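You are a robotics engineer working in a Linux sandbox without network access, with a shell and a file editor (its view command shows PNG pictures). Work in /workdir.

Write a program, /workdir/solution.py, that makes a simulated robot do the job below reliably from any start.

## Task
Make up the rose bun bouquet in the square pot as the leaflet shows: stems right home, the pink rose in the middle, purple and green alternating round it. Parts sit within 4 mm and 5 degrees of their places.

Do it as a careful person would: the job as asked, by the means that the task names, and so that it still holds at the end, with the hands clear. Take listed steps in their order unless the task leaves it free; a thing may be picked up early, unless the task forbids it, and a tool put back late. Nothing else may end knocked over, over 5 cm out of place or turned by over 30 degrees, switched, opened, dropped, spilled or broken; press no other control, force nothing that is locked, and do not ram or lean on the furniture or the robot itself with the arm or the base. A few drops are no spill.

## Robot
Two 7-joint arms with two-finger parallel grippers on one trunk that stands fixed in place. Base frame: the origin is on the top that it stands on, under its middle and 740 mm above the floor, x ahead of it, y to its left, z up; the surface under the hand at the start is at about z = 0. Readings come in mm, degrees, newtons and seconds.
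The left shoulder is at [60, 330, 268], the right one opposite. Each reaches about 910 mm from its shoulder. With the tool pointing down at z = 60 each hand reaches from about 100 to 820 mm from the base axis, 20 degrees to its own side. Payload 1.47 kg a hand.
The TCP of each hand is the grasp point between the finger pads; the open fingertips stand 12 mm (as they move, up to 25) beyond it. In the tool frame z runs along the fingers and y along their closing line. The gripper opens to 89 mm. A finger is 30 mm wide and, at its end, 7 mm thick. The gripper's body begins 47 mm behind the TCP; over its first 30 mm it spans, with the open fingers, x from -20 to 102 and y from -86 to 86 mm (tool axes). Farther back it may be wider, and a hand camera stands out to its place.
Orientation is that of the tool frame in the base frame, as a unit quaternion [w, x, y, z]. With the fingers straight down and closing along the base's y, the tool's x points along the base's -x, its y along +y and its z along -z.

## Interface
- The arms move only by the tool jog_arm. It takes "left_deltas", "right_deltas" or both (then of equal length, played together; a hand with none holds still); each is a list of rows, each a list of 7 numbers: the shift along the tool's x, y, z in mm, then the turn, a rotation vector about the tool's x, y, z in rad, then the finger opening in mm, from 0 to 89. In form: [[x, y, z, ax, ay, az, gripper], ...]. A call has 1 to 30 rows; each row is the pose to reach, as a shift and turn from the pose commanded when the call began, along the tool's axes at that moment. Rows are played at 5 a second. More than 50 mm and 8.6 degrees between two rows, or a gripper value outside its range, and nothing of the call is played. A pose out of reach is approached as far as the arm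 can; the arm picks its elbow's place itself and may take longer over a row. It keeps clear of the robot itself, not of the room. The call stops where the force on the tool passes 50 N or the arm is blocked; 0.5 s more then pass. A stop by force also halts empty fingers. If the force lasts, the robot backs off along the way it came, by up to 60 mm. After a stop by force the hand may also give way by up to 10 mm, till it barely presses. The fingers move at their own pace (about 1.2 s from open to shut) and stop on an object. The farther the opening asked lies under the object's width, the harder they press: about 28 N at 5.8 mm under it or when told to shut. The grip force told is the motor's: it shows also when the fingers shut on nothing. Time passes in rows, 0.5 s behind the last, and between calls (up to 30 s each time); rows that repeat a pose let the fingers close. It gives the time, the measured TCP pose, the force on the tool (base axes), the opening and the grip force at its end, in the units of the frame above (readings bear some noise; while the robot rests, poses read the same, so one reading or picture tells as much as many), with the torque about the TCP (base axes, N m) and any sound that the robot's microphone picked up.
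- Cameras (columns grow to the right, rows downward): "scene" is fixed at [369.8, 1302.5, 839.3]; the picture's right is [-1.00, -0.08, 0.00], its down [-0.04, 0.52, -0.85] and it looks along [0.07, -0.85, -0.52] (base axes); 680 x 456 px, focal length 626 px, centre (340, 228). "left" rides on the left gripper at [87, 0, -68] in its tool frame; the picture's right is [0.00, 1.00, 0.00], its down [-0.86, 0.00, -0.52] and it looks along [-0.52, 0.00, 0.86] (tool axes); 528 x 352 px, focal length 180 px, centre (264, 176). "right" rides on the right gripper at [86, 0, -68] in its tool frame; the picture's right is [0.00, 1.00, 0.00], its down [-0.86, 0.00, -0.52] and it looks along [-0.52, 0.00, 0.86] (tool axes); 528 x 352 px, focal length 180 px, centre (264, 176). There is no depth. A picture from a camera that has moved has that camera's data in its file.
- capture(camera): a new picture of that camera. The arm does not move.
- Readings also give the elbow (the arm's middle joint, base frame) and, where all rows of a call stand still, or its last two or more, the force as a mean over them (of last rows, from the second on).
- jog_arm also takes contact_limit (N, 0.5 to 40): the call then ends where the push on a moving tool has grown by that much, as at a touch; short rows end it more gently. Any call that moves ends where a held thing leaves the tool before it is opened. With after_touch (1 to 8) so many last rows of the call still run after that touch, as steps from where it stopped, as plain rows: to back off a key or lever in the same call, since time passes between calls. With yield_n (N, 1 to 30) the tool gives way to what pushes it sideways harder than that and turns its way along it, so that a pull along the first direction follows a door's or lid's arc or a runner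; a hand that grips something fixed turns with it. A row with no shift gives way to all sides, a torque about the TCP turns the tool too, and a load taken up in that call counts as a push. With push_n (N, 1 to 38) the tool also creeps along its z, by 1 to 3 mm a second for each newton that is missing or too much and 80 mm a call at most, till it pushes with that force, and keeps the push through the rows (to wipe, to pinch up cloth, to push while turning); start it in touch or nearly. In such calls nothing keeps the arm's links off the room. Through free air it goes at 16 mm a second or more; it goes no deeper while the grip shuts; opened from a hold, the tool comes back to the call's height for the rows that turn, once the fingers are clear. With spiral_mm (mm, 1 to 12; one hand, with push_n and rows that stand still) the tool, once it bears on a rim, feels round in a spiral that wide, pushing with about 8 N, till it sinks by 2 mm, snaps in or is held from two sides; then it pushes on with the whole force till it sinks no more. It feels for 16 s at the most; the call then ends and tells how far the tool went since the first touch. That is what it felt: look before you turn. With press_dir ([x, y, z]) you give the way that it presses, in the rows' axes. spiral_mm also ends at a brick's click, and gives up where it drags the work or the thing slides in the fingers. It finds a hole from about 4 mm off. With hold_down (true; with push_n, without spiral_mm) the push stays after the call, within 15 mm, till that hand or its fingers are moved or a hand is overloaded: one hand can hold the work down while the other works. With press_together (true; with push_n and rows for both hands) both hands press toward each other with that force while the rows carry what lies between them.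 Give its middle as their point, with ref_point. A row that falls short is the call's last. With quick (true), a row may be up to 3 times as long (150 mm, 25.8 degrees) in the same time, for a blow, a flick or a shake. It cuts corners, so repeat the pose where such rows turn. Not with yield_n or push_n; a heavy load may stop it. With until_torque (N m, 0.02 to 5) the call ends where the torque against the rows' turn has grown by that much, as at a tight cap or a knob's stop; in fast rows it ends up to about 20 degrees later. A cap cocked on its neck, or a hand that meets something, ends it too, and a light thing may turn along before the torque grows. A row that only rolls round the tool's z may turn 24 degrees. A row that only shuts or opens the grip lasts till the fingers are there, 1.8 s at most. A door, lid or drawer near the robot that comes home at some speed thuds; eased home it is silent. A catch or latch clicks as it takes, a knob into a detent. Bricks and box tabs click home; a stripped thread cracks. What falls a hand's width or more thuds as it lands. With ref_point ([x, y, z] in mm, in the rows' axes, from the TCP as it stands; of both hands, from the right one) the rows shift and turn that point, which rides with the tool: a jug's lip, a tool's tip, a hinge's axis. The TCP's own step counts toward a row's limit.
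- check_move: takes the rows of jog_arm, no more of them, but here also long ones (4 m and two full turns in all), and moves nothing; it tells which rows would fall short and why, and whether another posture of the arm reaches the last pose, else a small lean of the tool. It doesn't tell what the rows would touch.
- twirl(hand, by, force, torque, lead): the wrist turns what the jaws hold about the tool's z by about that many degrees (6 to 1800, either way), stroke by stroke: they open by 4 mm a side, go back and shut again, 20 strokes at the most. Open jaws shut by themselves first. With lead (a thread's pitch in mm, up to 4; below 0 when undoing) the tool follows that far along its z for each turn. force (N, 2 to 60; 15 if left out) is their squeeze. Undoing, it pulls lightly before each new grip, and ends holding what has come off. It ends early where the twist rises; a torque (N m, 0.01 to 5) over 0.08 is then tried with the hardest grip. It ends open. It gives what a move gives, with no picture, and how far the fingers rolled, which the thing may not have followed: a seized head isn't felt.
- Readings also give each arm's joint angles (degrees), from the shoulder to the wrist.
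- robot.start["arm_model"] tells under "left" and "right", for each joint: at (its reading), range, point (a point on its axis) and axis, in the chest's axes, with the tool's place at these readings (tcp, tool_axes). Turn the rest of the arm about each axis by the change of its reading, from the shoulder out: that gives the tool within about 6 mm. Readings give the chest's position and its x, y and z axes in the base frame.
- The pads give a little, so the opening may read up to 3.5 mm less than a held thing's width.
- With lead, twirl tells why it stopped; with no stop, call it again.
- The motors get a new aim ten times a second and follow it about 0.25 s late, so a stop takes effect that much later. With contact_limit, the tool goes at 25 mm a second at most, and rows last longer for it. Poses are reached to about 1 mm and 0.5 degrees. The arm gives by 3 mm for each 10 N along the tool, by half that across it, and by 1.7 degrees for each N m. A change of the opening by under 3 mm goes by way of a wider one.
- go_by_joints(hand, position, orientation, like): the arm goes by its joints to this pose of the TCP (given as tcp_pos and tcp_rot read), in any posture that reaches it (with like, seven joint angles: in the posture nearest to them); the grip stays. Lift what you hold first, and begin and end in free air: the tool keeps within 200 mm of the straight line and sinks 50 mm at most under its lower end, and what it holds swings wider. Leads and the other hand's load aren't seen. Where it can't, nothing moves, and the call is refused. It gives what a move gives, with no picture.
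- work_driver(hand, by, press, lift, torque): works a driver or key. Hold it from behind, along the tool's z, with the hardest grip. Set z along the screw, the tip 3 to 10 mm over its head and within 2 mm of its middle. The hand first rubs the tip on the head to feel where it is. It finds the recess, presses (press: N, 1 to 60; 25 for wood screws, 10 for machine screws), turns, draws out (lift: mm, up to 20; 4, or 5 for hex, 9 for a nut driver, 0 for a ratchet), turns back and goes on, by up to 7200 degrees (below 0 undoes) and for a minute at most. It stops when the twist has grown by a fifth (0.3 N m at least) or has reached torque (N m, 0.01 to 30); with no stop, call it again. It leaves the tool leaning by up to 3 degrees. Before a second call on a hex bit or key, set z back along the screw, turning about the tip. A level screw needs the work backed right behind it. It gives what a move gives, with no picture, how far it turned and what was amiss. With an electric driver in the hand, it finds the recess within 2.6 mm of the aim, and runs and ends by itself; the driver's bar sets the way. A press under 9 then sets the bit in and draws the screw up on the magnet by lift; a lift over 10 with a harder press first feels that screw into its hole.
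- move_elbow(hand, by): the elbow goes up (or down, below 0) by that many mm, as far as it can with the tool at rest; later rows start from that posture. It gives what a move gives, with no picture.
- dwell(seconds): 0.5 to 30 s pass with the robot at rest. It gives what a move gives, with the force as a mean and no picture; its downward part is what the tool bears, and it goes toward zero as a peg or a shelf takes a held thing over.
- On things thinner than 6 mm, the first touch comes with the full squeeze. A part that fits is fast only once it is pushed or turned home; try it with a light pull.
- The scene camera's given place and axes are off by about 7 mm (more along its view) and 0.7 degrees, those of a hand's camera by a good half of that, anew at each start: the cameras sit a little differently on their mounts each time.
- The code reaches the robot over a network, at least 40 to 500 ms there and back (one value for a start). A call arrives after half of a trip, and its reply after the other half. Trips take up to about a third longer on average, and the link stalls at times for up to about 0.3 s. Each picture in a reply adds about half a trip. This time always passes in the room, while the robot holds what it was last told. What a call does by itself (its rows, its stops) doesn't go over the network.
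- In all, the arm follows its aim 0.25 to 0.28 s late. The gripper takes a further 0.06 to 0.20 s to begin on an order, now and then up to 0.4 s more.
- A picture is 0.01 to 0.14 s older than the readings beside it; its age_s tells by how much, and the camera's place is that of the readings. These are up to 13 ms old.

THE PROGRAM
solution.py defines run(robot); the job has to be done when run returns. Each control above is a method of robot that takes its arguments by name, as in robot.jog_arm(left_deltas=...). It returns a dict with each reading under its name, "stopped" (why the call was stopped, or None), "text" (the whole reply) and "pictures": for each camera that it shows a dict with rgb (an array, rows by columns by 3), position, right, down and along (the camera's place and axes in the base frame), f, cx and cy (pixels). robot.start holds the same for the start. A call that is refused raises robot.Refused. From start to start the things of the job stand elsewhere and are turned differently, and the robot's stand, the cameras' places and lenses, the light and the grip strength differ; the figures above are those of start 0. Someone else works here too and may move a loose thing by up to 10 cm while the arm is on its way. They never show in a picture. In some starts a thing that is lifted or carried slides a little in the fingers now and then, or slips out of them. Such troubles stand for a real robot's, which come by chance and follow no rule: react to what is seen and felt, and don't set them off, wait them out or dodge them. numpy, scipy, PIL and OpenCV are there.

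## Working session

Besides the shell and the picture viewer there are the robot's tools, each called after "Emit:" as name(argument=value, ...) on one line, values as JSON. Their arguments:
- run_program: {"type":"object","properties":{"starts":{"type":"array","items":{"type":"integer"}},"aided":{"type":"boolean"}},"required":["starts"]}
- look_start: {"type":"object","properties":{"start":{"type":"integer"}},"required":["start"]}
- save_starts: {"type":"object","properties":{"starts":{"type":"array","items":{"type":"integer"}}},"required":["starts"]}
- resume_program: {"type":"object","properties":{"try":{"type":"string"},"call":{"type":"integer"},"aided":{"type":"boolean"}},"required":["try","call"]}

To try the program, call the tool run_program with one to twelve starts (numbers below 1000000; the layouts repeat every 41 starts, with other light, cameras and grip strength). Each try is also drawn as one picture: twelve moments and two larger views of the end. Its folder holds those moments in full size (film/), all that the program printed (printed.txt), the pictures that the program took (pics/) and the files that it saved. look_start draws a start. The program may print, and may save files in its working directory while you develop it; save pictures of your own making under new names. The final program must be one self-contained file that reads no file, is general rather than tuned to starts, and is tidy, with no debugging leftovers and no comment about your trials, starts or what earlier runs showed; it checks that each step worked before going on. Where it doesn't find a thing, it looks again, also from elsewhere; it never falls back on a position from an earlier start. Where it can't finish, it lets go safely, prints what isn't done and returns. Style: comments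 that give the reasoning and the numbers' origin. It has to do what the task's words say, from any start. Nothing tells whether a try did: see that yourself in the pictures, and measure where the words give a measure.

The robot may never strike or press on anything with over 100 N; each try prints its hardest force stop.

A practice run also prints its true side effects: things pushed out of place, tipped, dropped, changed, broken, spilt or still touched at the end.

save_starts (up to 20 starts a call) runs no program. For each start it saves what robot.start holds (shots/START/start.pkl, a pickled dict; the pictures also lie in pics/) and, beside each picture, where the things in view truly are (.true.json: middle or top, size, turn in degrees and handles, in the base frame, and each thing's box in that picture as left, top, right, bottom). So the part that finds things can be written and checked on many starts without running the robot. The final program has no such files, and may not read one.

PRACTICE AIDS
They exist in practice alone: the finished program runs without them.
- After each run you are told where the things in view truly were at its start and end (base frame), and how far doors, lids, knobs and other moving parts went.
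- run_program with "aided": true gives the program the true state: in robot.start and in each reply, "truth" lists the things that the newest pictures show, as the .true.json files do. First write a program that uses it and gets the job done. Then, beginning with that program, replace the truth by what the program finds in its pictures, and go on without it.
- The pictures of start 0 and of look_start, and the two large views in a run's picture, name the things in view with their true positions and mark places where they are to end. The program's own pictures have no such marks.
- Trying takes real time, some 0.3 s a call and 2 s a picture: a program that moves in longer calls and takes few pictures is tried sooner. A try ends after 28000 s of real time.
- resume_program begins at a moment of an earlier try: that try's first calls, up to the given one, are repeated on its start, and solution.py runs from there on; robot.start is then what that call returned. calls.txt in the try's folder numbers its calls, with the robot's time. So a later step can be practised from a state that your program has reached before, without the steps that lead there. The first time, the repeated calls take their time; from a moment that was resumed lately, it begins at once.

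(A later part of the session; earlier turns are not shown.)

```bash
cd /workdir && cat src/h_hand.py src/j_room.py
```

```text
# ------------------------------------------------------------------ moving

class Hand:
    """One arm with its gripper and camera."""

    def __init__(self, robot, name, room):
        self.robot, self.name, self.room = robot, name, room
        self.arm = Arm(robot.start, name)
        self.camera = Camera(robot.start["pictures"][name], robot.start[name + "_tcp_pos"])
        self.other = None
        self.part = self.grasp = None  # what it holds, and how
        self.shunned = []  # postures that it failed to get to
        self.read(robot.start)
        self.opening = min(self.width, OPEN)

    def read(self, reply):
        w, x, y, z = reply[self.name + "_tcp_rot"]
        self.T = pose(reply[self.name + "_tcp_pos"], Rotation.from_quat([x, y, z, w]).as_matrix())
        self.q = np.radians(reply[self.name + "_joint angles"])
        self.width = reply[self.name + "_width"]
        self.pressing = reply[self.name + "_finger_force"] > 3
        if self.part:
            self.part.T = self.T @ inverse(self.grasp.T)

    @property
    def load(self):
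        """Balls of what it holds, in the tool frame."""
        return carry_balls(inverse(self.grasp.T), self.part.balls) if self.part else np.zeros((0, 4))

    def holds(self):
        """Whether the fingers still bear on the part."""
        return bool(self.part) and self.pressing and abs(self.width - self.grasp.width) < 3.5

    def look(self):
        picture = self.robot.capture(camera=self.name)["pictures"][self.name]
        body = [self.arm.balls(self.q)[0, :14], self.other.shape(self.other.q), MAST_BALLS,
                self.arm.column_balls, self.other.arm.column_balls, carry_balls(self.T, self.load)]
        return View(picture, self.camera, self.width, np.vstack(body))

    def blank_view(self):
        """A view that tells what this camera can see past its own fingers and their load."""
        view = View(self.robot.start["pictures"][self.name], self.camera, self.width)
        view.body = carry_balls(view.tool, self.load)
        return view

    def balls(self):
        return np.vstack([hand_balls(self.width), self.load])

    def shape(self, q):
        """The larger balls of this arm and its hand in a posture."""
        hand = hand_balls(OPEN)
        hand = np.vstack([hand[hand[:, 3] > 6], [(0, y, -5, 22) for y in (-48, 48)]])
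        return np.vstack([self.arm.balls(q)[0], carry_balls(self.arm.forward(q)[0], hand)])

    def body(self):
        """This arm as obstacles for the other."""
        return self.arm.column + [Balls(self.shape(self.q) + [0, 0, 0, 12])]

    def shoulder(self):
        """What of this arm cannot make way for the other."""
        return self.arm.column + [Cylinder(pose(self.arm.foot), 205, 450, 105)]

    def link_clearance(self, q, balls, solids):
        """For postures q: how clear the links are of the solids, and the hand (balls) of its own arm."""
        links, hand = self.arm.balls(q), carry_balls(self.arm.forward(q), balls)
        return np.minimum(clearance(links, solids), self.arm.own_clearance(links, hand))

    def clearances(self, q, balls, solids):
        """For postures q: the clearance of the hand (balls), and that of the links."""
        return clearance(carry_balls(self.arm.forward(q), balls), solids), self.link_clearance(q, balls, solids)

    def obstacles(self, *but):
        return self.room.solids(self.part, *but) + self.other.body()

    def cost(self, q):
        """How little the arm likes postures: those that are awkward, far off, or have failed."""
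        failed = sum(np.abs(q - bad).max(1) < 0.3 for bad in self.shunned)
        return self.arm.awkwardness(q) + 0.03 * np.abs(q - self.q).sum(1) + 6 * failed

    def jog(self, poses, opening=None, **options):
        """Play the poses as rows. Returns why the call was stopped, or None."""
        if opening is not None:
            self.opening = float(np.clip(opening, 0, OPEN))
        steps = inverse(self.T) @ np.array(poses)
        rows = np.c_[steps[:, :3, 3], turn_of(steps[:, :3, :3]), np.full(len(steps), self.opening)]
        try:
            reply = self.robot.jog_arm(**{self.name + "_deltas": rows.tolist()}, **options)
        except self.robot.Refused as refusal:
            raise Trouble(f"a move of the {self.name} hand was refused: {refusal}")
        self.read(reply)
        return reply["stopped"]

    def line(self, goal, step=25.0, **options):
        """Go straight to the pose. Returns why the call was stopped, or None."""
        start = self.T
        shift, spin = goal[:3, 3] - start[:3, 3], turn_of(goal[:3, :3] @ start[:3, :3].T)
        n = int(np.clip(np.ceil(max(np.linalg.norm(shift) / step, np.linalg.norm(spin) / 0.1)), 1, 30))
        share = np.arange(1, n + 1)[:, None] / n
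        return self.jog(pose(start[:3, 3] + share * shift, turn(share * spin) @ start[:3, :3]), **options)

    def reach(self, goal, step=25.0, **options):
        """Go straight to the pose, and make sure of being there."""
        stopped = self.line(goal, step, **options)
        miss = inverse(goal) @ self.T
        if stopped or np.linalg.norm(miss[:3, 3]) > 3 or np.linalg.norm(turn_of(miss[:3, :3])) > 2.5 * DEG:
            raise Trouble(f"the {self.name} hand fell short ({stopped or 'out of reach'})")

    def grip(self, opening):
        """Move the fingers and wait for them."""
        self.jog([self.T] * 2, opening)

    def route(self, goal, solids):
        """Postures that lead to the goal by straight moves of the joints, clear of the solids.

        A road map of random postures is searched, and only the legs that are wanted get checked.
        """
        balls = self.balls()
        ends = np.array([self.q, goal])
        tips = self.arm.forward(ends)[:, :3, 3]
        hand_room, link_room = self.clearances(ends, balls, solids)

        def free(q):
            # 25 mm all round, but no more than the ends have while the tool is near them.
            hand, links = self.clearances(q, balls, solids)
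            away = dist(self.arm.forward(q)[:, None, :3, 3], tips)
            away += 60 * np.abs(q[:, None] - ends).max(2)
            return ((hand > np.minimum((hand_room - 1.5 + 0.12 * away).min(1), 25))
                    & (links > np.minimum((link_room - 3 + 0.03 * away).min(1), 10)))

        weights = np.array([1.3, 1.3, 1, 1, 0.5, 0.5, 0.25])
        rng = np.random.default_rng(0)
        nodes, blocked, checked = ends, set(), set()
        for spread in (0, 0.25, 0.5, 0.9):
            if spread:
                q = ends[0] + rng.uniform(-0.1, 1.1, (150, 1)).clip(0, 1) * (ends[1] - ends[0])
                q += spread * rng.normal(size=q.shape) * [1, 0.8, 0.5, 0.8, 1, 1, 1]
                q[:, 1] -= 0.5 * spread  # leaning back lifts the hand
                q = np.clip(q, self.arm.low + 0.12, self.arm.high - 0.12)
                nodes = np.vstack([nodes, q[free(q)][:70]])
            cost = dist(nodes[:, None] * weights, nodes * weights) + 0.15
            for i, j in blocked:
                cost[i, j] = 0
            for _ in range(150):
                before = dijkstra(cost, indices=1, return_predecessors=True)[1]
                if before[0] < 0:
                    break
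                path = [0]
                while path[-1] != 1:
                    path.append(before[path[-1]])
                for i, j in zip(path, path[1:]):
                    if (i, j) not in checked:
                        n = 3 + int(np.linalg.norm((nodes[i] - nodes[j]) * weights) / 0.03)
                        q = np.linspace(nodes[i], nodes[j], n)[1:-1]
                        if not (free(q[len(q) // 8::6]).all() and free(q).all()):
                            blocked |= {(i, j), (j, i)}
                            cost[i, j] = cost[j, i] = 0
                            break
                        checked.add((i, j))
                else:
                    return nodes[path[1:]]
        raise Hitch(f"no free way for the {self.name} arm")

    def legs(self, a, b):
        """Split a move of the joints till each leg keeps well within go_by_joints' bounds."""
        tips = self.arm.forward(np.linspace(a, b, 13))[:, :3, 3]
        if (dist(tips, np.linspace(tips[0], tips[-1], 13)).max() < 110
                and tips[:, 2].min() > min(tips[0, 2], tips[-1, 2]) - 30):
            return [b]
        return self.legs(a, (a + b) / 2) + self.legs((a + b) / 2, b)

    def go(self, goal):
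        """Bring the arm into the posture by a free way."""
        if np.abs(goal - self.q).max() < 0.3 * DEG:
            return
        try:
            for q in self.route(goal, self.obstacles()):
                for leg in self.legs(self.q, q):
                    self.swing(leg)
        except Hitch:
            self.shunned.append(goal)
            raise

    def swing(self, q, halvings=3):
        """One straight move of the joints; one that is refused as a whole often passes in parts."""
        T = self.arm.forward(q)[0]
        x, y, z, w = Rotation.from_matrix(T[:3, :3]).as_quat().tolist()
        try:
            reply = self.robot.go_by_joints(hand=self.name, position=T[:3, 3].tolist(),
                                            orientation=[w, x, y, z], like=np.degrees(q).tolist())
        except self.robot.Refused as refusal:
            if not halvings:
                raise Hitch(f"a move of the {self.name} arm was refused: {refusal}")
            self.swing((self.q + q) / 2, halvings - 1)
            return self.swing(q, halvings - 1)
        self.read(reply)
        if reply["stopped"]:
            raise Trouble(f"the {self.name} arm was stopped: {reply['stopped']}")

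    def go_to_best(self, q, cost):
        """Go to the cheapest of the postures that is clear and can be got to; tells which, or None."""
        if not len(q):
            return None
        hand, links = self.clearances(q, self.balls(), self.obstacles())
        clear = np.flatnonzero((hand > 25) & (links > 15))
        for k in clear[np.argsort(cost[clear])][:4]:
            try:
                self.go(q[k])
                return k
            except Hitch:
                continue
        return None


# ------------------------------------------------------------------ looking

class Room:
    """What is known of the surroundings, and the looking that finds it out."""

    def __init__(self, robot):
        self.hands = [Hand(robot, name, self) for name in HANDS]
        self.hands[0].other, self.hands[1].other = self.hands[::-1]
        self.feet = np.array([hand.arm.foot for hand in self.hands])
        self.rng = np.random.default_rng(0)
        self.corners, self.walls, self.stock, self.views = None, [], None, []

    def solids(self, *but):
        # Till they are found, things may stand anywhere; the tallest, a plant, is 300 mm high.
        things = self.stock.solids(*but) if self.stock else [Blanket(300, self.feet)]
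        return [TABLE] + MAST + self.walls + things

    def survey(self):
        """Find all things from high up; where one is missing, look from more places."""
        first = self.stock is None
        for hand in self.hands:
            self.rise(hand)
        self.views = self.first_look() if first else []
        for more in (10 if first else 14, 8, 8):
            self.stock = None
            self.look_round(more)
            if first:
                calibrate(self.views)
                self.corners, self.walls = find_table(self.views, self.feet)
            self.stock = Stock(self.views, self.corners)
            if not self.stock.missing():
                return

    def rise(self, hand):
        """Bring the open hand up over everything."""
        hand.grip(OPEN)
        if self.stock is None:
            hand.line(shifted(hand.T, UP * max(400 - hand.T[2, 3], 0)), 45)
        elif hand.T[2, 3] < 350:
            self.make_way(hand, [])

    def first_look(self):
        """Turn each wrist round: that shows the table and the walls, with the arms still."""
        views = []
        for hand in self.hands:
            for roll in np.radians([135, 45, -45, -135]) * (1 if hand.q[6] > 0 else -1):
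                with suppress(Hitch):
                    hand.go(np.r_[hand.q[:6], roll])
                    views.append(hand.look())
        self.corners, self.walls = find_table(views, self.feet)
        return views

    def high_postures(self, hand, spots):
        """Poses and postures with the fingers pointing down, high over the spots."""
        n = len(spots)
        T = pose(spots + UP * self.rng.uniform(355, 420, (n, 1)),
                 frame(np.tile(-UP, (n, 1)), heading(self.rng.uniform(0, 2 * np.pi, n))))
        T = T[hand.arm.in_reach(T)]
        index, q = hand.arm.postures(T, 1)
        return T[index], q

    def look_round(self, more):
        """Add views from high up, each where it shows most of what has been seen least."""
        cells = plan_grid(self.corners.min(0), self.corners.max(0), 50).reshape(-1, 3)
        cells = cells[on_table(self.corners, cells, 10) & (dist(cells[:, None], self.feet).min(1) < 900)]

        def worth(view, points):
            return view.sees(points) * np.minimum(1, (520 / dist(points, view.eye)) ** 4)

        stations = {}
        for hand in self.hands:
            view = hand.blank_view()
            T, q = self.high_postures(hand, self.rng.choice(cells, 300))
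            stations[hand] = q, np.array([worth(view, carry(view.tool @ back, cells)) for back in inverse(T)])
        for _ in range(more):
            cover = sum((worth(view, cells) for view in self.views), np.zeros(len(cells)))
            # Each camera needs seven views or so to be calibrated.
            gain = {hand: shows @ np.exp(-cover / 1.5) / (1 + hand.cost(q) / 3)
                    * (1 + (sum(view.camera is hand.camera for view in self.views) < 7))
                    for hand, (q, shows) in stations.items()}
            for hand in sorted(self.hands, key=lambda hand: -gain[hand].max()):
                k = hand.go_to_best(stations[hand][0], -gain[hand])
                if k is not None:
                    self.views.append(hand.look())
                    stations[hand][1][k] = 0
                    break

    def make_way(self, hand, places):
        """Take this arm up, and out of the way that the other needs to work at the places."""
        shoulder = hand.other.arm.foot + 450 * UP
        lanes = [np.linspace(place + 350 * UP, end, 8) for place in places for end in (place, shoulder)]
        lanes = [Balls(np.c_[lane, np.zeros(len(lane))]) for lane in lanes]

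        def crowding(q):
            balls = np.array([hand.shape(posture) for posture in q])
            return (330 - clearance(balls[:, 8:], lanes, 330)) / 30

        n = 150
        spots = hand.arm.foot + heading(self.rng.uniform(0, 2 * np.pi, n)) * self.rng.uniform(300, 480, (n, 1))
        q = self.high_postures(hand, spots)[1]
        cost = crowding(q) + hand.cost(q)
        if hand.T[2, 3] < 350 or crowding([hand.q])[0] > 1.5:
            hand.go_to_best(q, cost)

    def view_of(self, hand, part, earlier=()):
        """A close picture in which the part is in plain sight, from another side than the earlier ones."""
        n, marks, view = 500, carry(part.T, part.marks), hand.blank_view()
        aim = marks.mean(0)
        R = frame(-UP + self.rng.normal(0, 0.4, (n, 3)) * (1, 1, 0), heading(self.rng.uniform(0, 2 * np.pi, n)))
        # The part is to appear in the middle of the picture's upper half, which the fingers leave free.
        ray = np.c_[self.rng.uniform(-0.6, 0.6, n), self.rng.uniform(-0.55, 0, n), np.ones(n)]
        far = self.rng.uniform(170, 330, n)
        T = pose(aim - (R @ carry(CAMERA, unit(ray) * far[:, None])[..., None])[..., 0], R)
        keep = hand.arm.in_reach(T) & (clearance(carry_balls(T, hand.balls()), hand.obstacles()) > 27)
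        index, q = hand.arm.postures(T[keep], 1)
        T, far = T[keep][index], far[keep][index]
        eyes = carry(T, CAMERA[:3, 3])
        rays = marks[:, None] + unit(eyes[:, None] - marks)[:, :, None] * np.geomspace(8, 160, 8)[:, None]
        rays = np.concatenate([rays, 0 * rays[..., :1]], 3).reshape(-1, 8, 4)
        seen = (clearance(rays, self.solids(part, hand.part), 1) > 0).reshape(-1, len(marks))
        seen &= view.sees(carry(view.tool @ inverse(T), marks))
        cost = 8 * (1 - seen.mean(1)) + far / 80 + 0.5 * hand.cost(q) + 0.1 * np.abs(q - hand.q).sum(1)
        for other in earlier:
            cost += 4 * np.maximum(1 - angle_between(eyes - aim, other.eye - aim) / (55 * DEG), 0)
        if hand.go_to_best(q, cost) is None:
            raise Hitch(f"the {hand.name} hand cannot get a look at the {part.name}")
        return hand.look()

    def study(self, hand, part):
        """Measure a part's pose, and those of its loose neighbours, from two close pictures."""
        stock, views = self.stock, []
        for _ in range(2):
            views.append(self.view_of(hand, part, views))
        standing = isinstance(part, (Pot, Holder)) and part.tilt < 2 * DEG
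        result = stock.fit(part, views, SLIDING if standing else ANY_WAY)
        if isinstance(part, Stem) and result.share < 0.75:
            # From afar a stem's rod may have been hidden, so its direction is sought anew.
            guesses = [result.T] + stalk_guesses(views, carry(part.T, 106 * UP), STEM_LENGTH)
            result = max((stock.fit(part, views, ANY_WAY, T=T) for T in guesses), key=lambda r: r.count)
        if result.share < GOOD_SHARE:
            raise Trouble(f"the {part.name} is not where it was")
        stock.put_at(part, result.T)
        for other in stock.parts:
            if other is not part and other.seat is None and dist(other.centre, part.centre) < 130:
                result = stock.fit(other, views, SLIDING)
                if result.share > 0.6 and result.count > 100:
                    stock.put_at(other, result.T)
        self.check(part, views[-1])

    def check(self, part, view):
        """See in one picture that a part is still in its place, and follow it if it has slid a little."""
        result = self.stock.fit(part, [view], SLIDING)
        if result.share < GOOD_SHARE:
            raise Trouble(f"the {part.name} is not where it was")
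        moved = dist(carry(result.T, part.marks), carry(part.T, part.marks)).max()
        if moved > 2:
            self.stock.put_at(part, result.T)
        return moved
```

```bash
cd /workdir && cat src/k_plan.py src/m_job.py dev.py
```

```text
# ------------------------------------------------------------------ planning a transfer

APPROACH, LIFT, RETREAT = 70.0, 90.0, 60.0

# A straight way in and out again: the tool's pose at contact, the fingers' opening when they are
# off the part, the posture in which the way in begins, and the shift that leads out.
Stroke = namedtuple("Stroke", "cost hand grasp T opening q way_out")
NO_STROKE = Stroke(np.inf, *[None] * 6)


def cheapest(strokes):
    return min(strokes, key=lambda stroke: stroke.cost, default=NO_STROKE)


def best_stroke(hand, grasp, T, opening, legs, solids):
    """The best of the tool poses T, each with its straight legs (shift, balls, balls in its far half)."""
    gap = np.where(hand.arm.in_reach(T), FAR, 0)
    for shift, balls, far_balls in legs:
        for share in (0, 0.12, 0.3, 0.5, 0.75, 1):
            live = gap > 2
            at = carry_balls(shifted(T, share * shift)[live], far_balls if share >= 0.5 else balls)
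            # The far end is where free moves begin, and those are less exact.
            gap[live] = np.minimum(gap[live], clearance(at, solids, 15) - 5 * share ** 2)
    index, q = hand.arm.postures(T[gap > 2])
    if not len(q):
        return NO_STROKE
    index = np.flatnonzero(gap > 2)[index]
    ends, worst = [], 0
    for shift, balls, _ in legs:
        at = q
        for share in (0, 0.5, 1):
            at, reached = hand.arm.track(shifted(T, share * shift)[index], at)
            link_gap = hand.link_clearance(at, balls, solids)
            cost = hand.cost(at) + 30 / np.maximum(link_gap, 1)
            worst = np.maximum(worst, np.where(reached & (link_gap > 8), cost, np.inf))
        ends.append(at)
    # Gaps beyond 8 mm are well over what the pictures and the arm can be off by.
    cost = worst + 12 / np.minimum(gap[index], 8)
    k = cost.argmin()
    return Stroke(cost[k], hand, grasp, T[index[k]], opening, ends[0][k],
                  np.broadcast_to(legs[1][0], (len(T), 3))[index[k]])


def plan_pick(hand, part, grasp, solids):
    """Come in along the fingers, shut them, and lift: straight up, or from under something, back as well."""
    T = part.T @ part.symmetry @ grasp.T
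    back = -T[:, :3, 2]
    held = hand_balls(grasp.width)
    loaded = np.vstack([held, carry_balls(inverse(grasp.T), part.balls)])
    ways = [(18, UP, 0), (9, UP, 1.5)]
    if not (isinstance(part, Stem) and part.tilt < 20 * DEG):  # that one may stand in a hole
        ways.append((9, back, 2))
    for play, way_out, cost in ways:
        wide = hand_balls(grasp.width + play)
        stroke = best_stroke(hand, grasp, T, grasp.width + play,
                             [(APPROACH * back, wide, wide), (LIFT * way_out, held, loaded)], solids)
        if stroke.hand:
            return stroke._replace(cost=stroke.cost + cost + grasp.cost)
    return NO_STROKE


def plan_put(hand, part, grasp, goal, way_in, solids):
    """Bring the part to the goal from way_in beside it, open a little, and draw back along the fingers."""
    T = goal @ part.symmetry @ grasp.T
    held, wide = hand_balls(grasp.width), hand_balls(grasp.width + 9)
    legs = [(way_in, held, held), (-RETREAT * T[:, :3, 2], wide, wide)]
    return best_stroke(hand, grasp, T, grasp.width + 9, legs, solids)


# A place in the bouquet: the part that takes the new one up, and the new one's pose in its frame.
Place = namedtuple("Place", "base offset")
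# What to do with a part: pick it so, then fit it to the place or (rest not None) lay it down so.
Plan = namedtuple("Plan", "cost part pick place rest")
NO_PLAN = Plan(np.inf, *[None] * 4)


def plan_fit(hand, part, grasp, place, solids):
    goal = place.base.T @ place.offset
    return plan_put(hand, part, grasp, goal, part.entry * goal[:3, 2], solids)


def resting_poses(room, part):
    """Poses in which the part could be laid down in the open, without end."""
    spots = room.stock.free_spots(part, 40 if isinstance(part, Rose) else 85)
    spots = spots[np.abs(dist(spots[:, None], room.feet).min(1) - 420) < 220]
    while len(spots):
        spot = spots[int(len(spots) * room.rng.uniform() ** 3)]
        yield pose(spot, turn(UP * room.rng.uniform(0, 2 * np.pi))) @ part.rest


def plan_relay(room, part, picks, fits, solids):
    """Lay the part down so that it can be picked again for one of the fits (strokes), by either hand."""
    plans = []
    for rest in islice(resting_poses(room, part), 150):
        second = min((fit.cost + plan_pick(fit.hand, part.moved_to(rest), fit.grasp, solids(fit.hand, part)).cost
                      for fit in fits), default=0)
        for pick in picks * bool(second < np.inf):
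            put = plan_put(pick.hand, part, pick.grasp, rest, LIFT * UP, solids(pick.hand, part))
            if put.cost < np.inf:
                plans.append(Plan(pick.cost + put.cost + second, part, pick, None, rest))
                break
        if len(plans) >= 6:
            break
    return min(plans, key=lambda plan: plan.cost, default=NO_PLAN)


def plan_transfer(room, parts, places, hands, solids):
    """The next thing to do toward getting one of the parts into one of the places.

    The hardest place goes first, while there is a choice of parts for it.
    """
    fits = [[plan_fit(hand, parts[0], grasp, place, solids(hand, *parts)) for hand in room.hands
             for grasp in parts[0].grasps if grasp.exact] for place in places]
    place, fits = max(zip(places, fits), key=lambda pair: np.nan_to_num(cheapest(pair[1]).cost, posinf=0))
    fits = sorted((fit for fit in fits if fit.cost < np.inf), key=lambda fit: fit.cost + fit.grasp.cost)
    direct = [Plan(pick.cost + fit.cost, part, pick, place, None)
              for part in parts if not isinstance(part, Rose) or room.stock.stands_flat(part)
              for fit in fits if fit.hand in hands
              for pick in [plan_pick(fit.hand, part, fit.grasp, solids(fit.hand, part))] if pick.hand]
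    best = min(direct, key=lambda plan: plan.cost, default=NO_PLAN)
    # A transfer without any difficulty costs about 5.
    if best.cost < 12 or not fits:
        return best
    picks = {part: sorted((plan_pick(hand, part, grasp, solids(hand, part)) for hand in hands
                           for grasp in part.grasps), key=lambda pick: pick.cost) for part in parts}
    for part in sorted(parts, key=lambda part: picks[part][0].cost):
        relay = plan_relay(room, part, [pick for pick in picks[part][:5] if pick.cost < np.inf],
                           fits[:3], solids) if picks[part][0].cost < np.inf else NO_PLAN
        if relay.cost < best.cost + 3:
            return relay._replace(place=place)
    return best


# ------------------------------------------------------------------ the job

class Job:
    def __init__(self, robot):
        self.room = Room(robot)

    @property
    def stock(self):
        return self.room.stock

    def taken(self, seat):
        """The part that is fitted there (a pose in the holder's frame), or None."""
        return next((part for part in self.stock.parts if part.seat is not None
                     and dist(part.seat[:3, 3], seat[:3, 3]) < 10), None)

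    def next_step(self):
        """The leaflet's first step that is not done: the name of the part wanted, and its places."""
        if not self.stock.begun:
            return "holder", [Place(pot, IN_POT) for pot in self.stock.named("pot")]
        holder = self.stock.named("holder")[0]
        stems = [self.taken(seat) for seat in STEM_SEATS]
        if not all(stems):
            return "stem", [Place(holder, seat) for seat, stem in zip(STEM_SEATS, stems) if not stem]
        roses = [self.taken(seat @ IN_CUP) for seat in STEM_SEATS]
        for colour in ("green", "purple"):
            # Colours alternate: the next cup must not have this one, nor the opposite cup the other.
            places = [Place(stems[k], IN_CUP) for k in range(4) if not roses[k] and all(
                (rose.colour == colour) == ((k - i) % 2 == 0) for i, rose in enumerate(roses) if rose)]
            if places:
                return colour + " rose", places
        return None if self.taken(ON_TOP) else ("pink rose", [Place(holder, ON_TOP)])

    def transfer(self, name, places):
        """Fit one such part, or lay one out so that it can be fitted next."""
        room = self.room
        parts = [part for part in self.stock.named(name) if part.seat is None]
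        if not parts or not places:
            raise Trouble(f"the {name if places else 'pot'} is not to be found")
        # For the first choice the other arm counts as out of the way, but for its shoulder.
        plan = plan_transfer(room, parts, places, room.hands,
                             lambda hand, *but: room.solids(*but) + hand.other.shoulder())
        if not plan.part:
            raise Trouble(f"there is no way to get a {name} into its place")
        hand, part, base = plan.pick.hand, plan.part, plan.place.base
        room.make_way(hand.other, [part.centre, base.centre] + ([] if plan.rest is None else [plan.rest[:3, 3]]))
        hand.grip(OPEN)
        if isinstance(base, Pot):
            room.study(hand, base)
        room.study(hand, part)
        plan = plan_transfer(room, [part], [plan.place], [hand], lambda h, *but: (
            h.obstacles(*but) if h is hand else room.solids(*but) + hand.shoulder()))
        if not plan.part:
            raise Hitch(f"seen from close by, the {hand.name} hand cannot take the {name}")
        self.pick(part, plan.pick)
        if plan.rest is None:
            self.fit(hand, plan.place)
        else:
            self.lay_down(hand, plan.rest)

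    def pick(self, part, stroke):
        hand, start = stroke.hand, part.T
        hand.grip(stroke.opening)
        hand.go(stroke.q)
        back = hand.T
        try:
            # Someone may move it up to the last moment.
            for goal in (stroke.T, None):
                if self.room.check(part, hand.look()) > 3.5:
                    raise Hitch(f"the {part.name} has shifted")
                if goal is not None:
                    hand.reach(goal, 5, contact_limit=8)
            hand.grip(stroke.grasp.width - part.squeeze)
            hand.part, hand.grasp = part, stroke.grasp._replace(T=inverse(part.T) @ hand.T)
            if not hand.holds():
                hand.part, part.T = None, start
                raise Trouble(f"the fingers shut to {hand.width:.0f} mm, which is not the {part.name}")
        except Trouble:
            hand.grip(stroke.opening)
            hand.line(back)
            raise
        # The fingers centre it between them.
        off = carry(inverse(hand.grasp.T), carry(stroke.grasp.T, np.zeros(3))[2] * UP)[1]
        hand.grasp = hand.grasp._replace(T=hand.grasp.T @ pose([0, off, 0]))
        hand.reach(shifted(hand.T, stroke.way_out), 12)
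        self.measure_hold(hand, hand.look())

    def measure_hold(self, hand, view):
        """See how the part lies in the fingers now."""
        part = hand.part
        part.T = view.tool @ inverse(hand.grasp.T)
        result = self.stock.fit(part, [view], IN_FINGERS, view.tool[:3, :3])
        if not hand.holds() or result.share < GOOD_SHARE:
            raise Trouble(f"the {part.name} has slipped")
        hand.grasp = hand.grasp._replace(T=inverse(result.T) @ view.tool)
        part.T = result.T

    def fit(self, hand, place):
        """Put the held part into its place, right home."""
        room, part = self.room, hand.part
        root = place.base if isinstance(place.base, Pot) else self.stock.named("holder")[0]
        view = room.view_of(hand, root)
        self.measure_hold(hand, view)
        room.check(root, view)
        stroke = plan_fit(hand, part, hand.grasp, place, hand.obstacles())
        if not stroke.hand:
            raise Hitch(f"as it is held, the {part.name} cannot be fitted")
        hand.go(stroke.q)
        # The part's turn about its own axis stays as planned while the rest is corrected.
        offset = inverse(place.base.T) @ stroke.T @ inverse(stroke.grasp.T)

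        def over(height):
            return place.base.T @ offset @ pose(height * UP) @ hand.grasp.T

        try:
            for attempt in range(3):
                hand.reach(over(part.depth + 12), 15)
                view = hand.look()
                self.measure_hold(hand, view)
                if root is not place.base or isinstance(part, Stem):
                    room.check(root, view)
                hand.reach(over(part.depth + 5))
                touched = hand.line(over(-6), 3, contact_limit=4)
                short = carry(inverse(place.base.T @ offset), part.T[:3, 3])[2]
                if not hand.holds() or not touched:
                    raise Trouble(f"the {part.name} met nothing in its place")
                if short < 4:
                    break
            else:
                raise Trouble(f"the {part.name} stops {short:.0f} mm short of its place")
            if isinstance(part, Stem):
                hand.line(over(short - 6), 2, contact_limit=10)
        except Trouble:
            hand.line(over(part.entry), 15)
            raise
        self.let_go(hand)
        if isinstance(part, Holder):
            part.T = place.base.T @ offset
            self.stock.seat(part, np.eye(4))
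            self.stock.seat(place.base, inverse(IN_POT))
            room.study(hand, part)
        else:
            self.stock.seat(part, place.base.seat @ place.offset)

    def let_go(self, hand):
        opening, hand.part = hand.width + 9, None
        hand.grip(opening)
        hand.line(hand.T @ pose(-RETREAT * UP), 12)

    def lay_down(self, hand, rest=None):
        """Lay the held part down in that pose, or else wherever there is room."""
        part = hand.part
        for rest in [rest] * (rest is not None) + list(islice(resting_poses(self.room, part), 200)):
            stroke = plan_put(hand, part, hand.grasp, rest, LIFT * UP, hand.obstacles())
            if stroke.hand:
                break
        else:
            raise Trouble(f"there is no room to lay the {part.name} down")
        hand.go(stroke.q)
        hand.reach(shifted(stroke.T, 20 * UP))
        hand.line(shifted(stroke.T, -6 * UP), 3, contact_limit=4)
        self.let_go(hand)
        part.T = stroke.T @ inverse(stroke.grasp.T)

    def free_hands(self):
        for hand in self.room.hands:
            if hand.part:
                hand.grip(hand.opening)
                if hand.holds():
                    self.lay_down(hand)
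                hand.part = None

    def work(self):
        stale = True
        for _ in range(22):
            try:
                self.free_hands()
                if stale:
                    self.room.survey()
                    stale = False
                step = self.next_step()
                if not step:
                    for hand in self.room.hands:
                        self.room.rise(hand)
                    return
                self.transfer(*step)
            except Trouble as trouble:
                print(f"Setback: {trouble}.")
                stale = stale or not isinstance(trouble, Hitch)


def run(robot):
    Job(robot).work()

import pickle,time,traceback
np.set_printoptions(suppress=True,precision=1,linewidth=200)
TR=[]; LOG=[]; TRUTH=[[]]
def tr(*a): TR.append(f'[{len([1 for k,r in LOG if not isinstance(r,str)])}] '+' '.join(map(str,a)))
class Rec:
    def __init__(s,r): s.r=r; s.start=r.start; s.Refused=r.Refused; s.n=0
    def __getattr__(s,k):
        f=getattr(s.r,k)
        def g(**kw):
            try: r=f(**kw)
            except s.Refused as e:
                LOG.append((k,str(e))); tr('REFUSED',k,e,{a:np.round(b,1).tolist() if a!='hand' else b for a,b in kw.items() if 'delt' not in a}); raise
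            q=dict(r)
            if r.get('pictures'): q['pictures']={c:{a:b for a,b in p.items() if a!='rgb'} for c,p in r['pictures'].items()}
            LOG.append((k,q))
            if r.get('truth'): TRUTH[0]=r['truth']
            if k=='capture': tr('  pic',s.n,kw['camera']); s.n+=1
            else:
                h=kw.get('hand') or ('left' if 'left_deltas' in kw else 'right')
                extra=[l[:110] for l in r['text'].split('\n') if l and not l.startswith(('time','left_','right_','chest','left joints','right joints'))]
                if extra or 'contact_limit' in kw: tr('  ',k,h,r[h+'_tcp_pos'],'F',r[h+'_ft_force'],'w',r[h+'_width'],r[h+'_finger_force'],extra or '')
            return r
        return g
def truth_err(name,T,part):
    best=''
    ts=[t for t in TRUTH[0] if {'pot':'gift','holder':'holder','stem':'cupped'}.get(name,name.split()[0]+' steamed') in t['name']]
    if ts:
        c=carry(T,UP*{'pot':43.5,'holder':81.7,'stem':57.5}.get(name,20.8)); t=min(ts,key=lambda t:dist(t['centre'],c))
        best=f"err {c-t['centre']} tilt {np.degrees(angle_between(T[:3,2],UP)):.1f}/{t['tilt']}"
    return best
_fit=Stock.fit
def fit_(self,part,views,slack,*a,**k):
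    r=_fit(self,part,views,slack,*a,**k)
    if len(views)<5:
        d=inverse(k.get('T',part.T))@r.T
        tr('    fit',part.name,len(views),'H' if slack is IN_FINGERS else 'S' if slack is SLIDING else 'A',f'{r.share:.2f}/{r.count}','moved',part.moved_to(r.T).centre-part.centre,f'{np.degrees(np.linalg.norm(turn_of(d[:3,:3]))):.1f}',truth_err(part.name,r.T,part))
    return r
Stock.fit=fit_
def wrap(cls,name,before=None,after=None):
    f=getattr(cls,name) if isinstance(cls,type) else cls[name]
    def g(*a,**k):
        if before: tr(name,before(*a,**k))
        t=time.process_time(); r=f(*a,**k)
        if after: tr(name,'->',after(r,*a,**k),f'{time.process_time()-t:.1f}s')
        return r
    setattr(cls,name,g) if isinstance(cls,type) else cls.__setitem__(name,g)
def lean(g): return f'{np.degrees(np.arctan2(-g.T[2,0],-g.T[2,2])):.0f}/{g.width:.0f}'
wrap(globals(),'plan_transfer',after=lambda p,*a:f"{p.part.name} {p.part.centre} cost {p.cost:.1f} {p.pick.hand.name} {lean(p.pick.grasp)} open {p.pick.opening} "+('direct' if p.rest is None else f'relay {p.rest[:3,3]}') if p.part else 'NONE')
wrap(Room,'survey',after=lambda r,s:f"{len(s.views)} views, walls {len(s.walls)}, missing {s.stock.missing()} "+' '.join(f"{p.name[:3]}{'*' if p.seat is not None else ''}{p.centre.round()}" for p in s.stock.parts))
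for n in ('pick','fit','lay_down'): wrap(Job,n,before=lambda *a:'')
_print=print
def print(*a):
    tr('PRINT',*a); _print(f'[{len(LOG)}]',*a)
_run=run
def run(robot):
    t=time.process_time()
    try: _run(Rec(robot))
    except BaseException:
        tr(traceback.format_exc()); _print(traceback.format_exc()[-600:])
    open('trace.txt','w').write('\n'.join(TR)); pickle.dump((robot.start,LOG),open('log.pkl','wb'))
    _print('cpu',round(time.process_time()-t))
```

```bash
cd /workdir && ls runs && grep -v '  pic' runs/011*/trace.txt | cut -c1-220 | head -150; cat t2.py
```

```text
002_start1
004_start0
005_start26
006_start26
007_start26
008_start0
008_start17
008_start2
008_start26
008_start5
008_start9
009_start0
009_start11
009_start17
009_start2
009_start26
009_start9
010_start0
011_start26
012_start26
[44] survey -> 18 views, walls 3, missing [] hol[278. 321.  95.] pot[263.  85.  50.] ste[454. 260.  92.] ste[450. 179.  92.] ste[511. 453.  21.] ste[561. 191.  21.] gre[ 347. -293.   27.] gre[ 439. -300.   27.] pur[ 448.
[44] plan_transfer -> holder [277.5 321.   95. ] cost 5.3 left -0/55 open 72.6 direct 1.4s
[50]     fit pot 2 S 0.61/365 moved [0.3 0.6 0.3] 0.2 err [-0.6  0.9  0.2] tilt 0.2/0
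[50]     fit pot 1 S 0.70/221 moved [-0.1  0.2 -0. ] 0.1 err [-0.7  1.1  0.1] tilt 0.3/0
[54]     fit holder 2 S 0.92/578 moved [ 0.2 -0.2  0.3] 0.1 err [-0.3 -0.1 -0. ] tilt 0.1/0
[54]     fit holder 1 S 0.93/224 moved [-0.2 -0.2 -0. ] 0.1 err [-0.5 -0.3 -0.1] tilt 0.2/0
[54] plan_transfer -> holder [277.7 320.8  95.3] cost 5.1 left -0/55 open 72.6 direct 1.0s
[54] pick 
[57]     fit holder 1 S 0.88/196 moved [ 0.1 -0.2  0. ] 0.0 err [-0.2 -0.3 -0. ] tilt 0.1/0
[58]    jog_arm left [277.6, 321.4, 166.9] F [0.3, -0.3, -1.1] w 72.7 0.1 
[59]     fit holder 1 S 0.87/337 moved [0. 0. 0.] 0.1 err [-0.3 -0.1 -0. ] tilt 0.0/0
[62]     fit holder 1 H 0.94/314 moved [ 0.3 -0.2 -0.1] 0.1 err [-0.4  0.3 -0.1] tilt 0.1/0
[62] fit 
[65]     fit holder 1 H 0.93/313 moved [0.3 0.3 0. ] 0.1 err [-0.   0.5  0.5] tilt 34.4/34
[65]     fit pot 1 S 0.60/129 moved [ 0.4 -1.3  0. ] 0.4 err [-0.1 -0.4  0.2] tilt 0.2/0
[69]     fit holder 1 H 0.91/311 moved [0.2 0.2 0. ] 0.2 err [-0.6 -0.2  0.3] tilt 0.7/1
[71]    jog_arm left [262.8, 84.8, 212.9] F [-0.4, -0.4, 0.0] w 51.3 16.9 ['stopped in row 18 (left hand): the force on the tool changed by as much as was asked; the commanded pose now l']
[78]     fit holder 2 S 0.97/671 moved [ 0.3 -1.  -0.4] 0.2 err [-0.6 -0.2 -0. ] tilt 0.1/0
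[78]     fit holder 1 S 0.97/434 moved [ 0.1 -0.  -0.1] 0.1 err [-0.5 -0.3 -0.1] tilt 0.0/0
[78] plan_transfer -> stem [453.7 259.7  91.9] cost 4.8 left 25/54 open 72 direct 3.3s
[84]     fit stem 2 A 0.79/151 moved [0.2 0.9 0.7] 3.7 err [-0.1  0.4 -0.9] tilt 1.6/1
[84]     fit stem 2 S 0.85/180 moved [-0.7 -0.2  0. ] 2.9 err [-3.3 -2.  -1.4] tilt 3.1/2
[84]     fit stem 1 S 0.98/87 moved [-0.  -0.2  0. ] 0.4 err [-0.1  0.3 -0.9] tilt 1.7/1
[84] plan_transfer -> stem [453.9 260.6  92.6] cost 4.7 left 35/54 open 72 direct 0.9s
[84] pick 
[87]     fit stem 1 S 0.98/90 moved [ 0.1  0.5 -0. ] 1.3 err [ 0.1  0.9 -0.9] tilt 1.7/1
[88]    jog_arm left [453.2, 265.1, 124.3] F [0.1, 0.2, -1.0] w 72.0 0.0 
[89]     fit stem 1 S 0.92/122 moved [0.1 1.1 0.1] 0.5 err [ 0.1  1.5 -0.8] tilt 1.6/1
[92]     fit stem 1 H 0.94/115 moved [ 0.3 -0.2 -0. ] 1.0 err [ 0.  -0.4 -0.4] tilt 1.2/1
[92] fit 
[95]     fit stem 1 H 0.97/170 moved [-0.6  0.3 -0.5] 0.3 err [-0.8  0.6 -0.8] tilt 62.9/63
[95]     fit holder 1 S 0.94/203 moved [-0.2  0.2 -0. ] 0.1 err [-0.8 -0.1 -0.1] tilt 0.0/0
[99]     fit stem 1 H 0.94/150 moved [-0.6 -0.5  0.2] 0.2 err [-0.9 -0.7 -0.2] tilt 22.4/22
[99]     fit holder 1 S 0.82/250 moved [ 0.9  1.3 -0.1] 0.1 err [ 0.3  1.1 -0.1] tilt 0.1/0
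[101]    jog_arm left [275.6, 153.0, 168.0] F [0.4, -0.2, 0.6] w 51.7 16.4 ['stopped in row 15 (left hand): the force on the tool changed by as much as was asked; the commanded pose now l']
[102]    jog_arm left [276.1, 153.0, 167.7] F [0.0, 0.3, 0.7] w 51.7 16.5 ['stopped in row 4 (left hand): the force on the tool changed by as much as was asked; the commanded pose now li']
[104] plan_transfer -> stem [449.2 178.4  92. ] cost 4.8 left 25/54 open 72 direct 2.5s
[109]     fit stem 2 A 0.69/182 moved [1.3 0.9 0.5] 2.8 err [ 0.1 -0.4 -0.9] tilt 2.0/2
[109]     fit stem 2 A 0.69/182 moved [1.3 1.  0.5] 1.3 err [ 0.1 -0.3 -1. ] tilt 1.9/2
[109]     fit stem 2 A 0.68/180 moved [1.3 0.9 0.5] 2.2 err [ 0.1 -0.3 -1. ] tilt 1.9/2
[109]     fit stem 2 A 0.69/180 moved [1.3 0.9 0.5] 11.1 err [ 0.1 -0.4 -0.9] tilt 2.0/2
[109]     fit stem 2 A 0.68/178 moved [1.3 0.9 0.5] 14.6 err [ 0.1 -0.4 -0.9] tilt 2.0/2
[109]     fit stem 1 S 0.81/111 moved [-0.  0. -0.] 0.5 err [ 0.1 -0.3 -1. ] tilt 2.0/2
[109] plan_transfer -> stem [450.5 179.4  92.5] cost 4.8 left 25/54 open 72 direct 0.9s
[109] pick 
[112]     fit stem 1 S 0.71/89 moved [ 0.1 -0.4 -0. ] 0.7 err [ 0.3 -0.7 -1. ] tilt 2.0/2
[113]    jog_arm left [450.5, 175.3, 126.0] F [-0.8, 0.0, -0.4] w 72.1 0.1 
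[114]     fit stem 1 S 0.76/152 moved [-0.2 -0.3 -0.1] 2.6 err [ 0.  -0.6 -1. ] tilt 2.0/2
[117]     fit stem 1 H 0.91/148 moved [ 0.2  0.8 -0.9] 0.9 err [-0.4  0.8 -1.6] tilt 1.9/2
[117] fit 
[119]     fit stem 1 H 0.99/157 moved [-0.4 -0.3  0.9] 0.8 err [-0.6  0.4 -0.5] tilt 34.9/35
[119]     fit holder 1 S 0.98/202 moved [-0.1  0.5 -0.1] 0.8 err [-0.7  0.3 -0.1] tilt 0.1/0
[123]     fit stem 1 H 0.96/135 moved [ 0.6  0.6 -0. ] 0.7 err [ 0.3  1.6 -1. ] tilt 23.1/22
[123]     fit holder 1 S 0.88/219 moved [-0.3 -0.1  0. ] 0.8 err [-0.9 -0.3 -0. ] tilt 0.1/0
[125]    jog_arm left [253.3, 18.0, 168.6] F [0.4, 0.6, 0.9] w 52.6 16.3 ['stopped in row 15 (left hand): the force on the tool changed by as much as was asked; the commanded pose now l']
[126]    jog_arm left [254.0, 17.8, 166.9] F [-1.5, -1.9, 9.2] w 52.0 15.3 
[128] plan_transfer -> stem [561.2 191.4  20.9] cost 5.7 left 25/54 open 72 direct 1.4s
[135]     fit stem 2 A 0.96/329 moved [ 0.3  0.2 -0.8] 3.9 err [-0.9  0.5 -0.8] tilt 77.4/78
[135]     fit stem 1 S 0.97/141 moved [-0.3  0.2  0.1] 0.2 err [-1.3  0.7 -0.8] tilt 77.3/78
[135] plan_transfer -> stem [561.5 191.6  20.2] cost 7.2 left 45/54 open 72 direct 0.7s
[135] pick 
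[139]     fit stem 1 S 0.99/151 moved [ 0.2 -1.1  0. ] 0.1 err [-0.7 -0.6 -0.8] tilt 77.4/78
[140]    jog_arm left [550.8, 217.6, 34.5] F [0.2, 0.5, -0.1] w 72.2 0.1 
[141]     fit stem 1 S 1.00/231 moved [-0.   0.1  0.1] 0.1 err [-1.   0.6 -0.7] tilt 77.4/78
[144]     fit stem 1 H 1.00/199 moved [ 0.1 -0.8  0.7] 0.3 err [-0.4 -0.3 -0.1] tilt 77.7/78
[144] fit 
[145] REFUSED go_by_joints it found no way there; nothing moved {'hand': 'left', 'position': [617.7, 151.5, 496.5], 'orientation': [0.1, 0.9, 0.2, 0.5], 'like': [18.1, -10.6, 4.3, 109.6, -42.7, 34.0, 75.7]}
[145] REFUSED go_by_joints it found no way there; nothing moved {'hand': 'left', 'position': [620.9, 70.5, 518.6], 'orientation': [0.1, 0.8, 0.1, 0.5], 'like': [19.8, -6.9, 6.3, 107.0, -42.6, 22.5, 70.0]}
[146] REFUSED go_by_joints it found no way there; nothing moved {'hand': 'left', 'position': [619.1, 293.1, 467.5], 'orientation': [0.0, 0.9, 0.3, 0.4], 'like': [18.8, -12.2, -8.2, 109.9, -33.4, 43.4, 69.7]}
[146] REFUSED go_by_joints it found no way there; nothing moved {'hand': 'left', 'position': [629.0, 185.6, 521.8], 'orientation': [-0.3, 0.8, -0.3, 0.4], 'like': [21.1, -10.0, 0.4, 106.2, -51.7, 38.4, 8.0]}
[146] PRINT Setback: the left hand cannot get a look at the holder.
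[147] lay_down 
[147] REFUSED go_by_joints it found no way there; nothing moved {'hand': 'left', 'position': [601.1, 607.4, 530.1], 'orientation': [0.0, 0.6, 0.6, 0.5], 'like': [12.1, -8.9, -33.2, 102.6, -39.7, 33.1, 84.9]}
[147] PRINT Setback: a move of the left arm was refused: it found no way there; nothing moved.
[148] lay_down 
[154]    jog_arm left [414.8, 634.1, 34.2] F [0.7, 0.2, 0.3] w 54.6 23.1 ['stopped in row 9 (left hand): the force on the tool changed by as much as was asked; the commanded pose now li']
[156] plan_transfer -> stem [398.  657.7  20.9] cost 6.2 left 45/54 open 72 direct 1.3s
[162]     fit stem 2 A 0.99/310 moved [-2.4  0.3  0.1] 1.4 err [-0.6  0.2  0.2] tilt 77.7/78
[162]     fit stem 1 S 0.99/162 moved [ 0. -0.  0.] 0.0 err [-0.6  0.2  0.2] tilt 77.7/78
[162] plan_transfer -> stem [395.5 658.   21. ] cost 6.2 left 35/54 open 72 direct 0.7s
[162] pick 
[166]     fit stem 1 S 0.99/140 moved [ 0.2  0.1 -0. ] 0.1 err [-0.3  0.3  0.2] tilt 77.7/78
[167]    jog_arm left [413.7, 633.8, 32.9] F [0.0, 0.4, -0.8] w 71.8 0.1 
[168]     fit stem 1 S 0.97/210 moved [-0.2 -0.1  0. ] 0.1 err [-0.8  0.1  0.2] tilt 77.7/78
[171]     fit stem 1 H 0.99/181 moved [-0.5  0.5 -0. ] 0.5 err [-0.5  0.6 -0.1] tilt 77.6/77
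[171] fit 
[175]     fit stem 1 H 0.99/181 moved [-0.   0.1 -0.1] 0.3 err [-0.   0.4 -1.1] tilt 82.5/83
[175]     fit holder 1 S 0.99/167 moved [-0.6  0.4 -0. ] 0.5 err [-0.3  0.2 -0.1] tilt 0.1/0
[179]     fit stem 1 H 0.95/132 moved [-0.7 -0.5  0.2] 0.0 err [-0.7 -1.1  0.1] tilt 22.5/22
[179]     fit holder 1 S 0.82/209 moved [ 1.6  1.7 -0. ] 0.3 err [ 1.9  1.4 -0.1] tilt 0.0/0
[181]    jog_arm left [336.4, 84.3, 175.5] F [0.0, 0.0, -0.6] w 54.1 21.9 ['stopped in row 12 (left hand): the force on the tool changed by as much as was asked; the commanded pose now l']
[183]     fit stem 1 H 0.97/117 moved [-0.  -0.1  0. ] 0.6 err [-1.2 -0.6 -0.7] tilt 23.1/23
[183]     fit holder 1 S 0.80/196 moved [0.4 0.5 0. ] 0.2 err [ 1.3  0.9 -0.1] tilt 0.1/0
[185]    jog_arm left [335.8, 83.7, 172.2] F [-0.1, -0.2, -0.7] w 54.1 21.8 ['stopped in row 13 (left hand): the force on the tool changed by as much as was asked; the commanded pose now l']
[187]     fit stem 1 H 0.93/127 moved [-0. -0.  0.] 1.2 err [-0.4 -0.1 -0.8] tilt 23.5/23
[187]     fit holder 1 S 0.84/205 moved [0.8 0.4 0. ] 0.4 err [ 1.7  0.8 -0.1] tilt 0.1/0
[189]    jog_arm left [333.8, 84.2, 170.0] F [0.4, -0.6, 0.1] w 54.1 21.6 ['stopped in row 15 (left hand): the force on the tool changed by as much as was asked; the commanded pose now l']
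[190]    jog_arm left [332.7, 83.7, 167.6] F [1.7, -1.9, 6.6] w 54.1 22.6 
[192] Traceback (most recent call last):
  File "solution.py", line 1947, in run
    try: _run(Rec(robot))
         ~~~~^^^^^^^^^^^^
  File "solution.py", line 1889, in run
    Job(robot).work()
    ~~~~~~~~~~~~~~~^^
  File "solution.py", line 1882, in work
    self.transfer(*step)
    ~~~~~~~~~~~~~^^^^^^^
  File "solution.py", line 1737, in transfer
    plan = plan_transfer(room, parts, places, room.hands,
                         lambda hand, *but: room.solids(*but) + hand.other.shoulder())
  File "solution.py", line 1934, in g
    if after: tr(name,'->',after(r,*a,**k),f'{time.process_time()-t:.1f}s')
                           ~~~~~^^^^^^^^^^
  File "solution.py", line 1938, in <lambda>
    wrap(globals(),'plan_transfer',after=lambda p,*a:f"{p.part.name} {p.part.centre} cost {p.cost:.1f} {p.pick.hand.name} {lean(p.pick.grasp)} open {p.pick.opening} "+('direct' if p.rest is None else f'relay {p.rest[:3,3
                                                                                                        ^^^^^^^^^^^^^^^^
AttributeError: 'NoneType' object has no attribute 'name'
from fake import *
import sys
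def truth_stock(s,truth):
    parts,fix,walls=truth_parts(truth); st=Stock.__new__(Stock); st.parts=parts
    g=lambda n:[pose(np.array(t['centre'])*[1,1,0],turn(UP*t['yaw']*DEG)) for t in truth if n in t['name']]
    st.board=g('board')[0]; lf=g('leaflet'); rk=g('rack')
    if not rk:
        sm=[p for p in parts if p.name=='stem' and p.tilt<.1]
    st.fixtures=[leaflet_solid(lf[0],8) if lf else Cylinder(pose([2e3,0,0]),0,1,1),Box(st.board@pose(4*UP),BOARD_HALF),Box(rk[0]@pose(20*UP),np.add(RACK_HALF,(2,1,0))) if rk else Cylinder(pose([2e3,0,0]),0,1,1)]
    B=st.board; c=np.mean([p.centre for p in parts],0)*[1,1,0]; n=B[:3,1]*np.sign(B[:3,1]@c); e=B[:3,0]
    st.corners=np.array([c+a*e+b*n for a,b in((-750,-380),(750,-380),(750,330),(-750,330))])
    return st,walls
if __name__=='__main__':
  for s in map(int,sys.argv[1:]):
    t0=time.time(); F=Fake(s); job=Job(F); room=job.room; room.stock,room.walls=truth_stock(s,F.start['truth']); st=room.stock; out=[]
    for it in range(20):
        step=job.next_step()
        if not step: break
        parts=[p for p in st.named(step[0]) if p.seat is None]
        pl=plan_transfer(room,parts,step[1],room.hands,lambda h,*but:room.solids(*but)+h.other.shoulder())
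        if not pl.part:
            out.append(f'NONE-{step[0]}{[p.centre.round() for p in parts]}'); pl=Plan(0,parts[0],None,step[1][0],None)
        else: out.append(f"{step[0][0]}{pl.cost:.0f}{pl.pick.hand.name[0]}{np.degrees(np.arctan2(-pl.pick.grasp.T[2,0],-pl.pick.grasp.T[2,2])):.0f}{'r' if pl.pick.grasp.width<10 else ''}{'>' if pl.rest is not None else ''}")
        if pl.rest is not None: pl.part.T=pl.rest
        elif step[0]=='holder': pl.part.T=pl.place.base.T@IN_POT; st.seat(pl.part,np.eye(4)); st.seat(pl.place.base,inverse(IN_POT))
        else: st.seat(pl.part,pl.place.base.seat@pl.place.offset)
    print(s,' '.join(out),round(time.time()-t0),flush=True)
```

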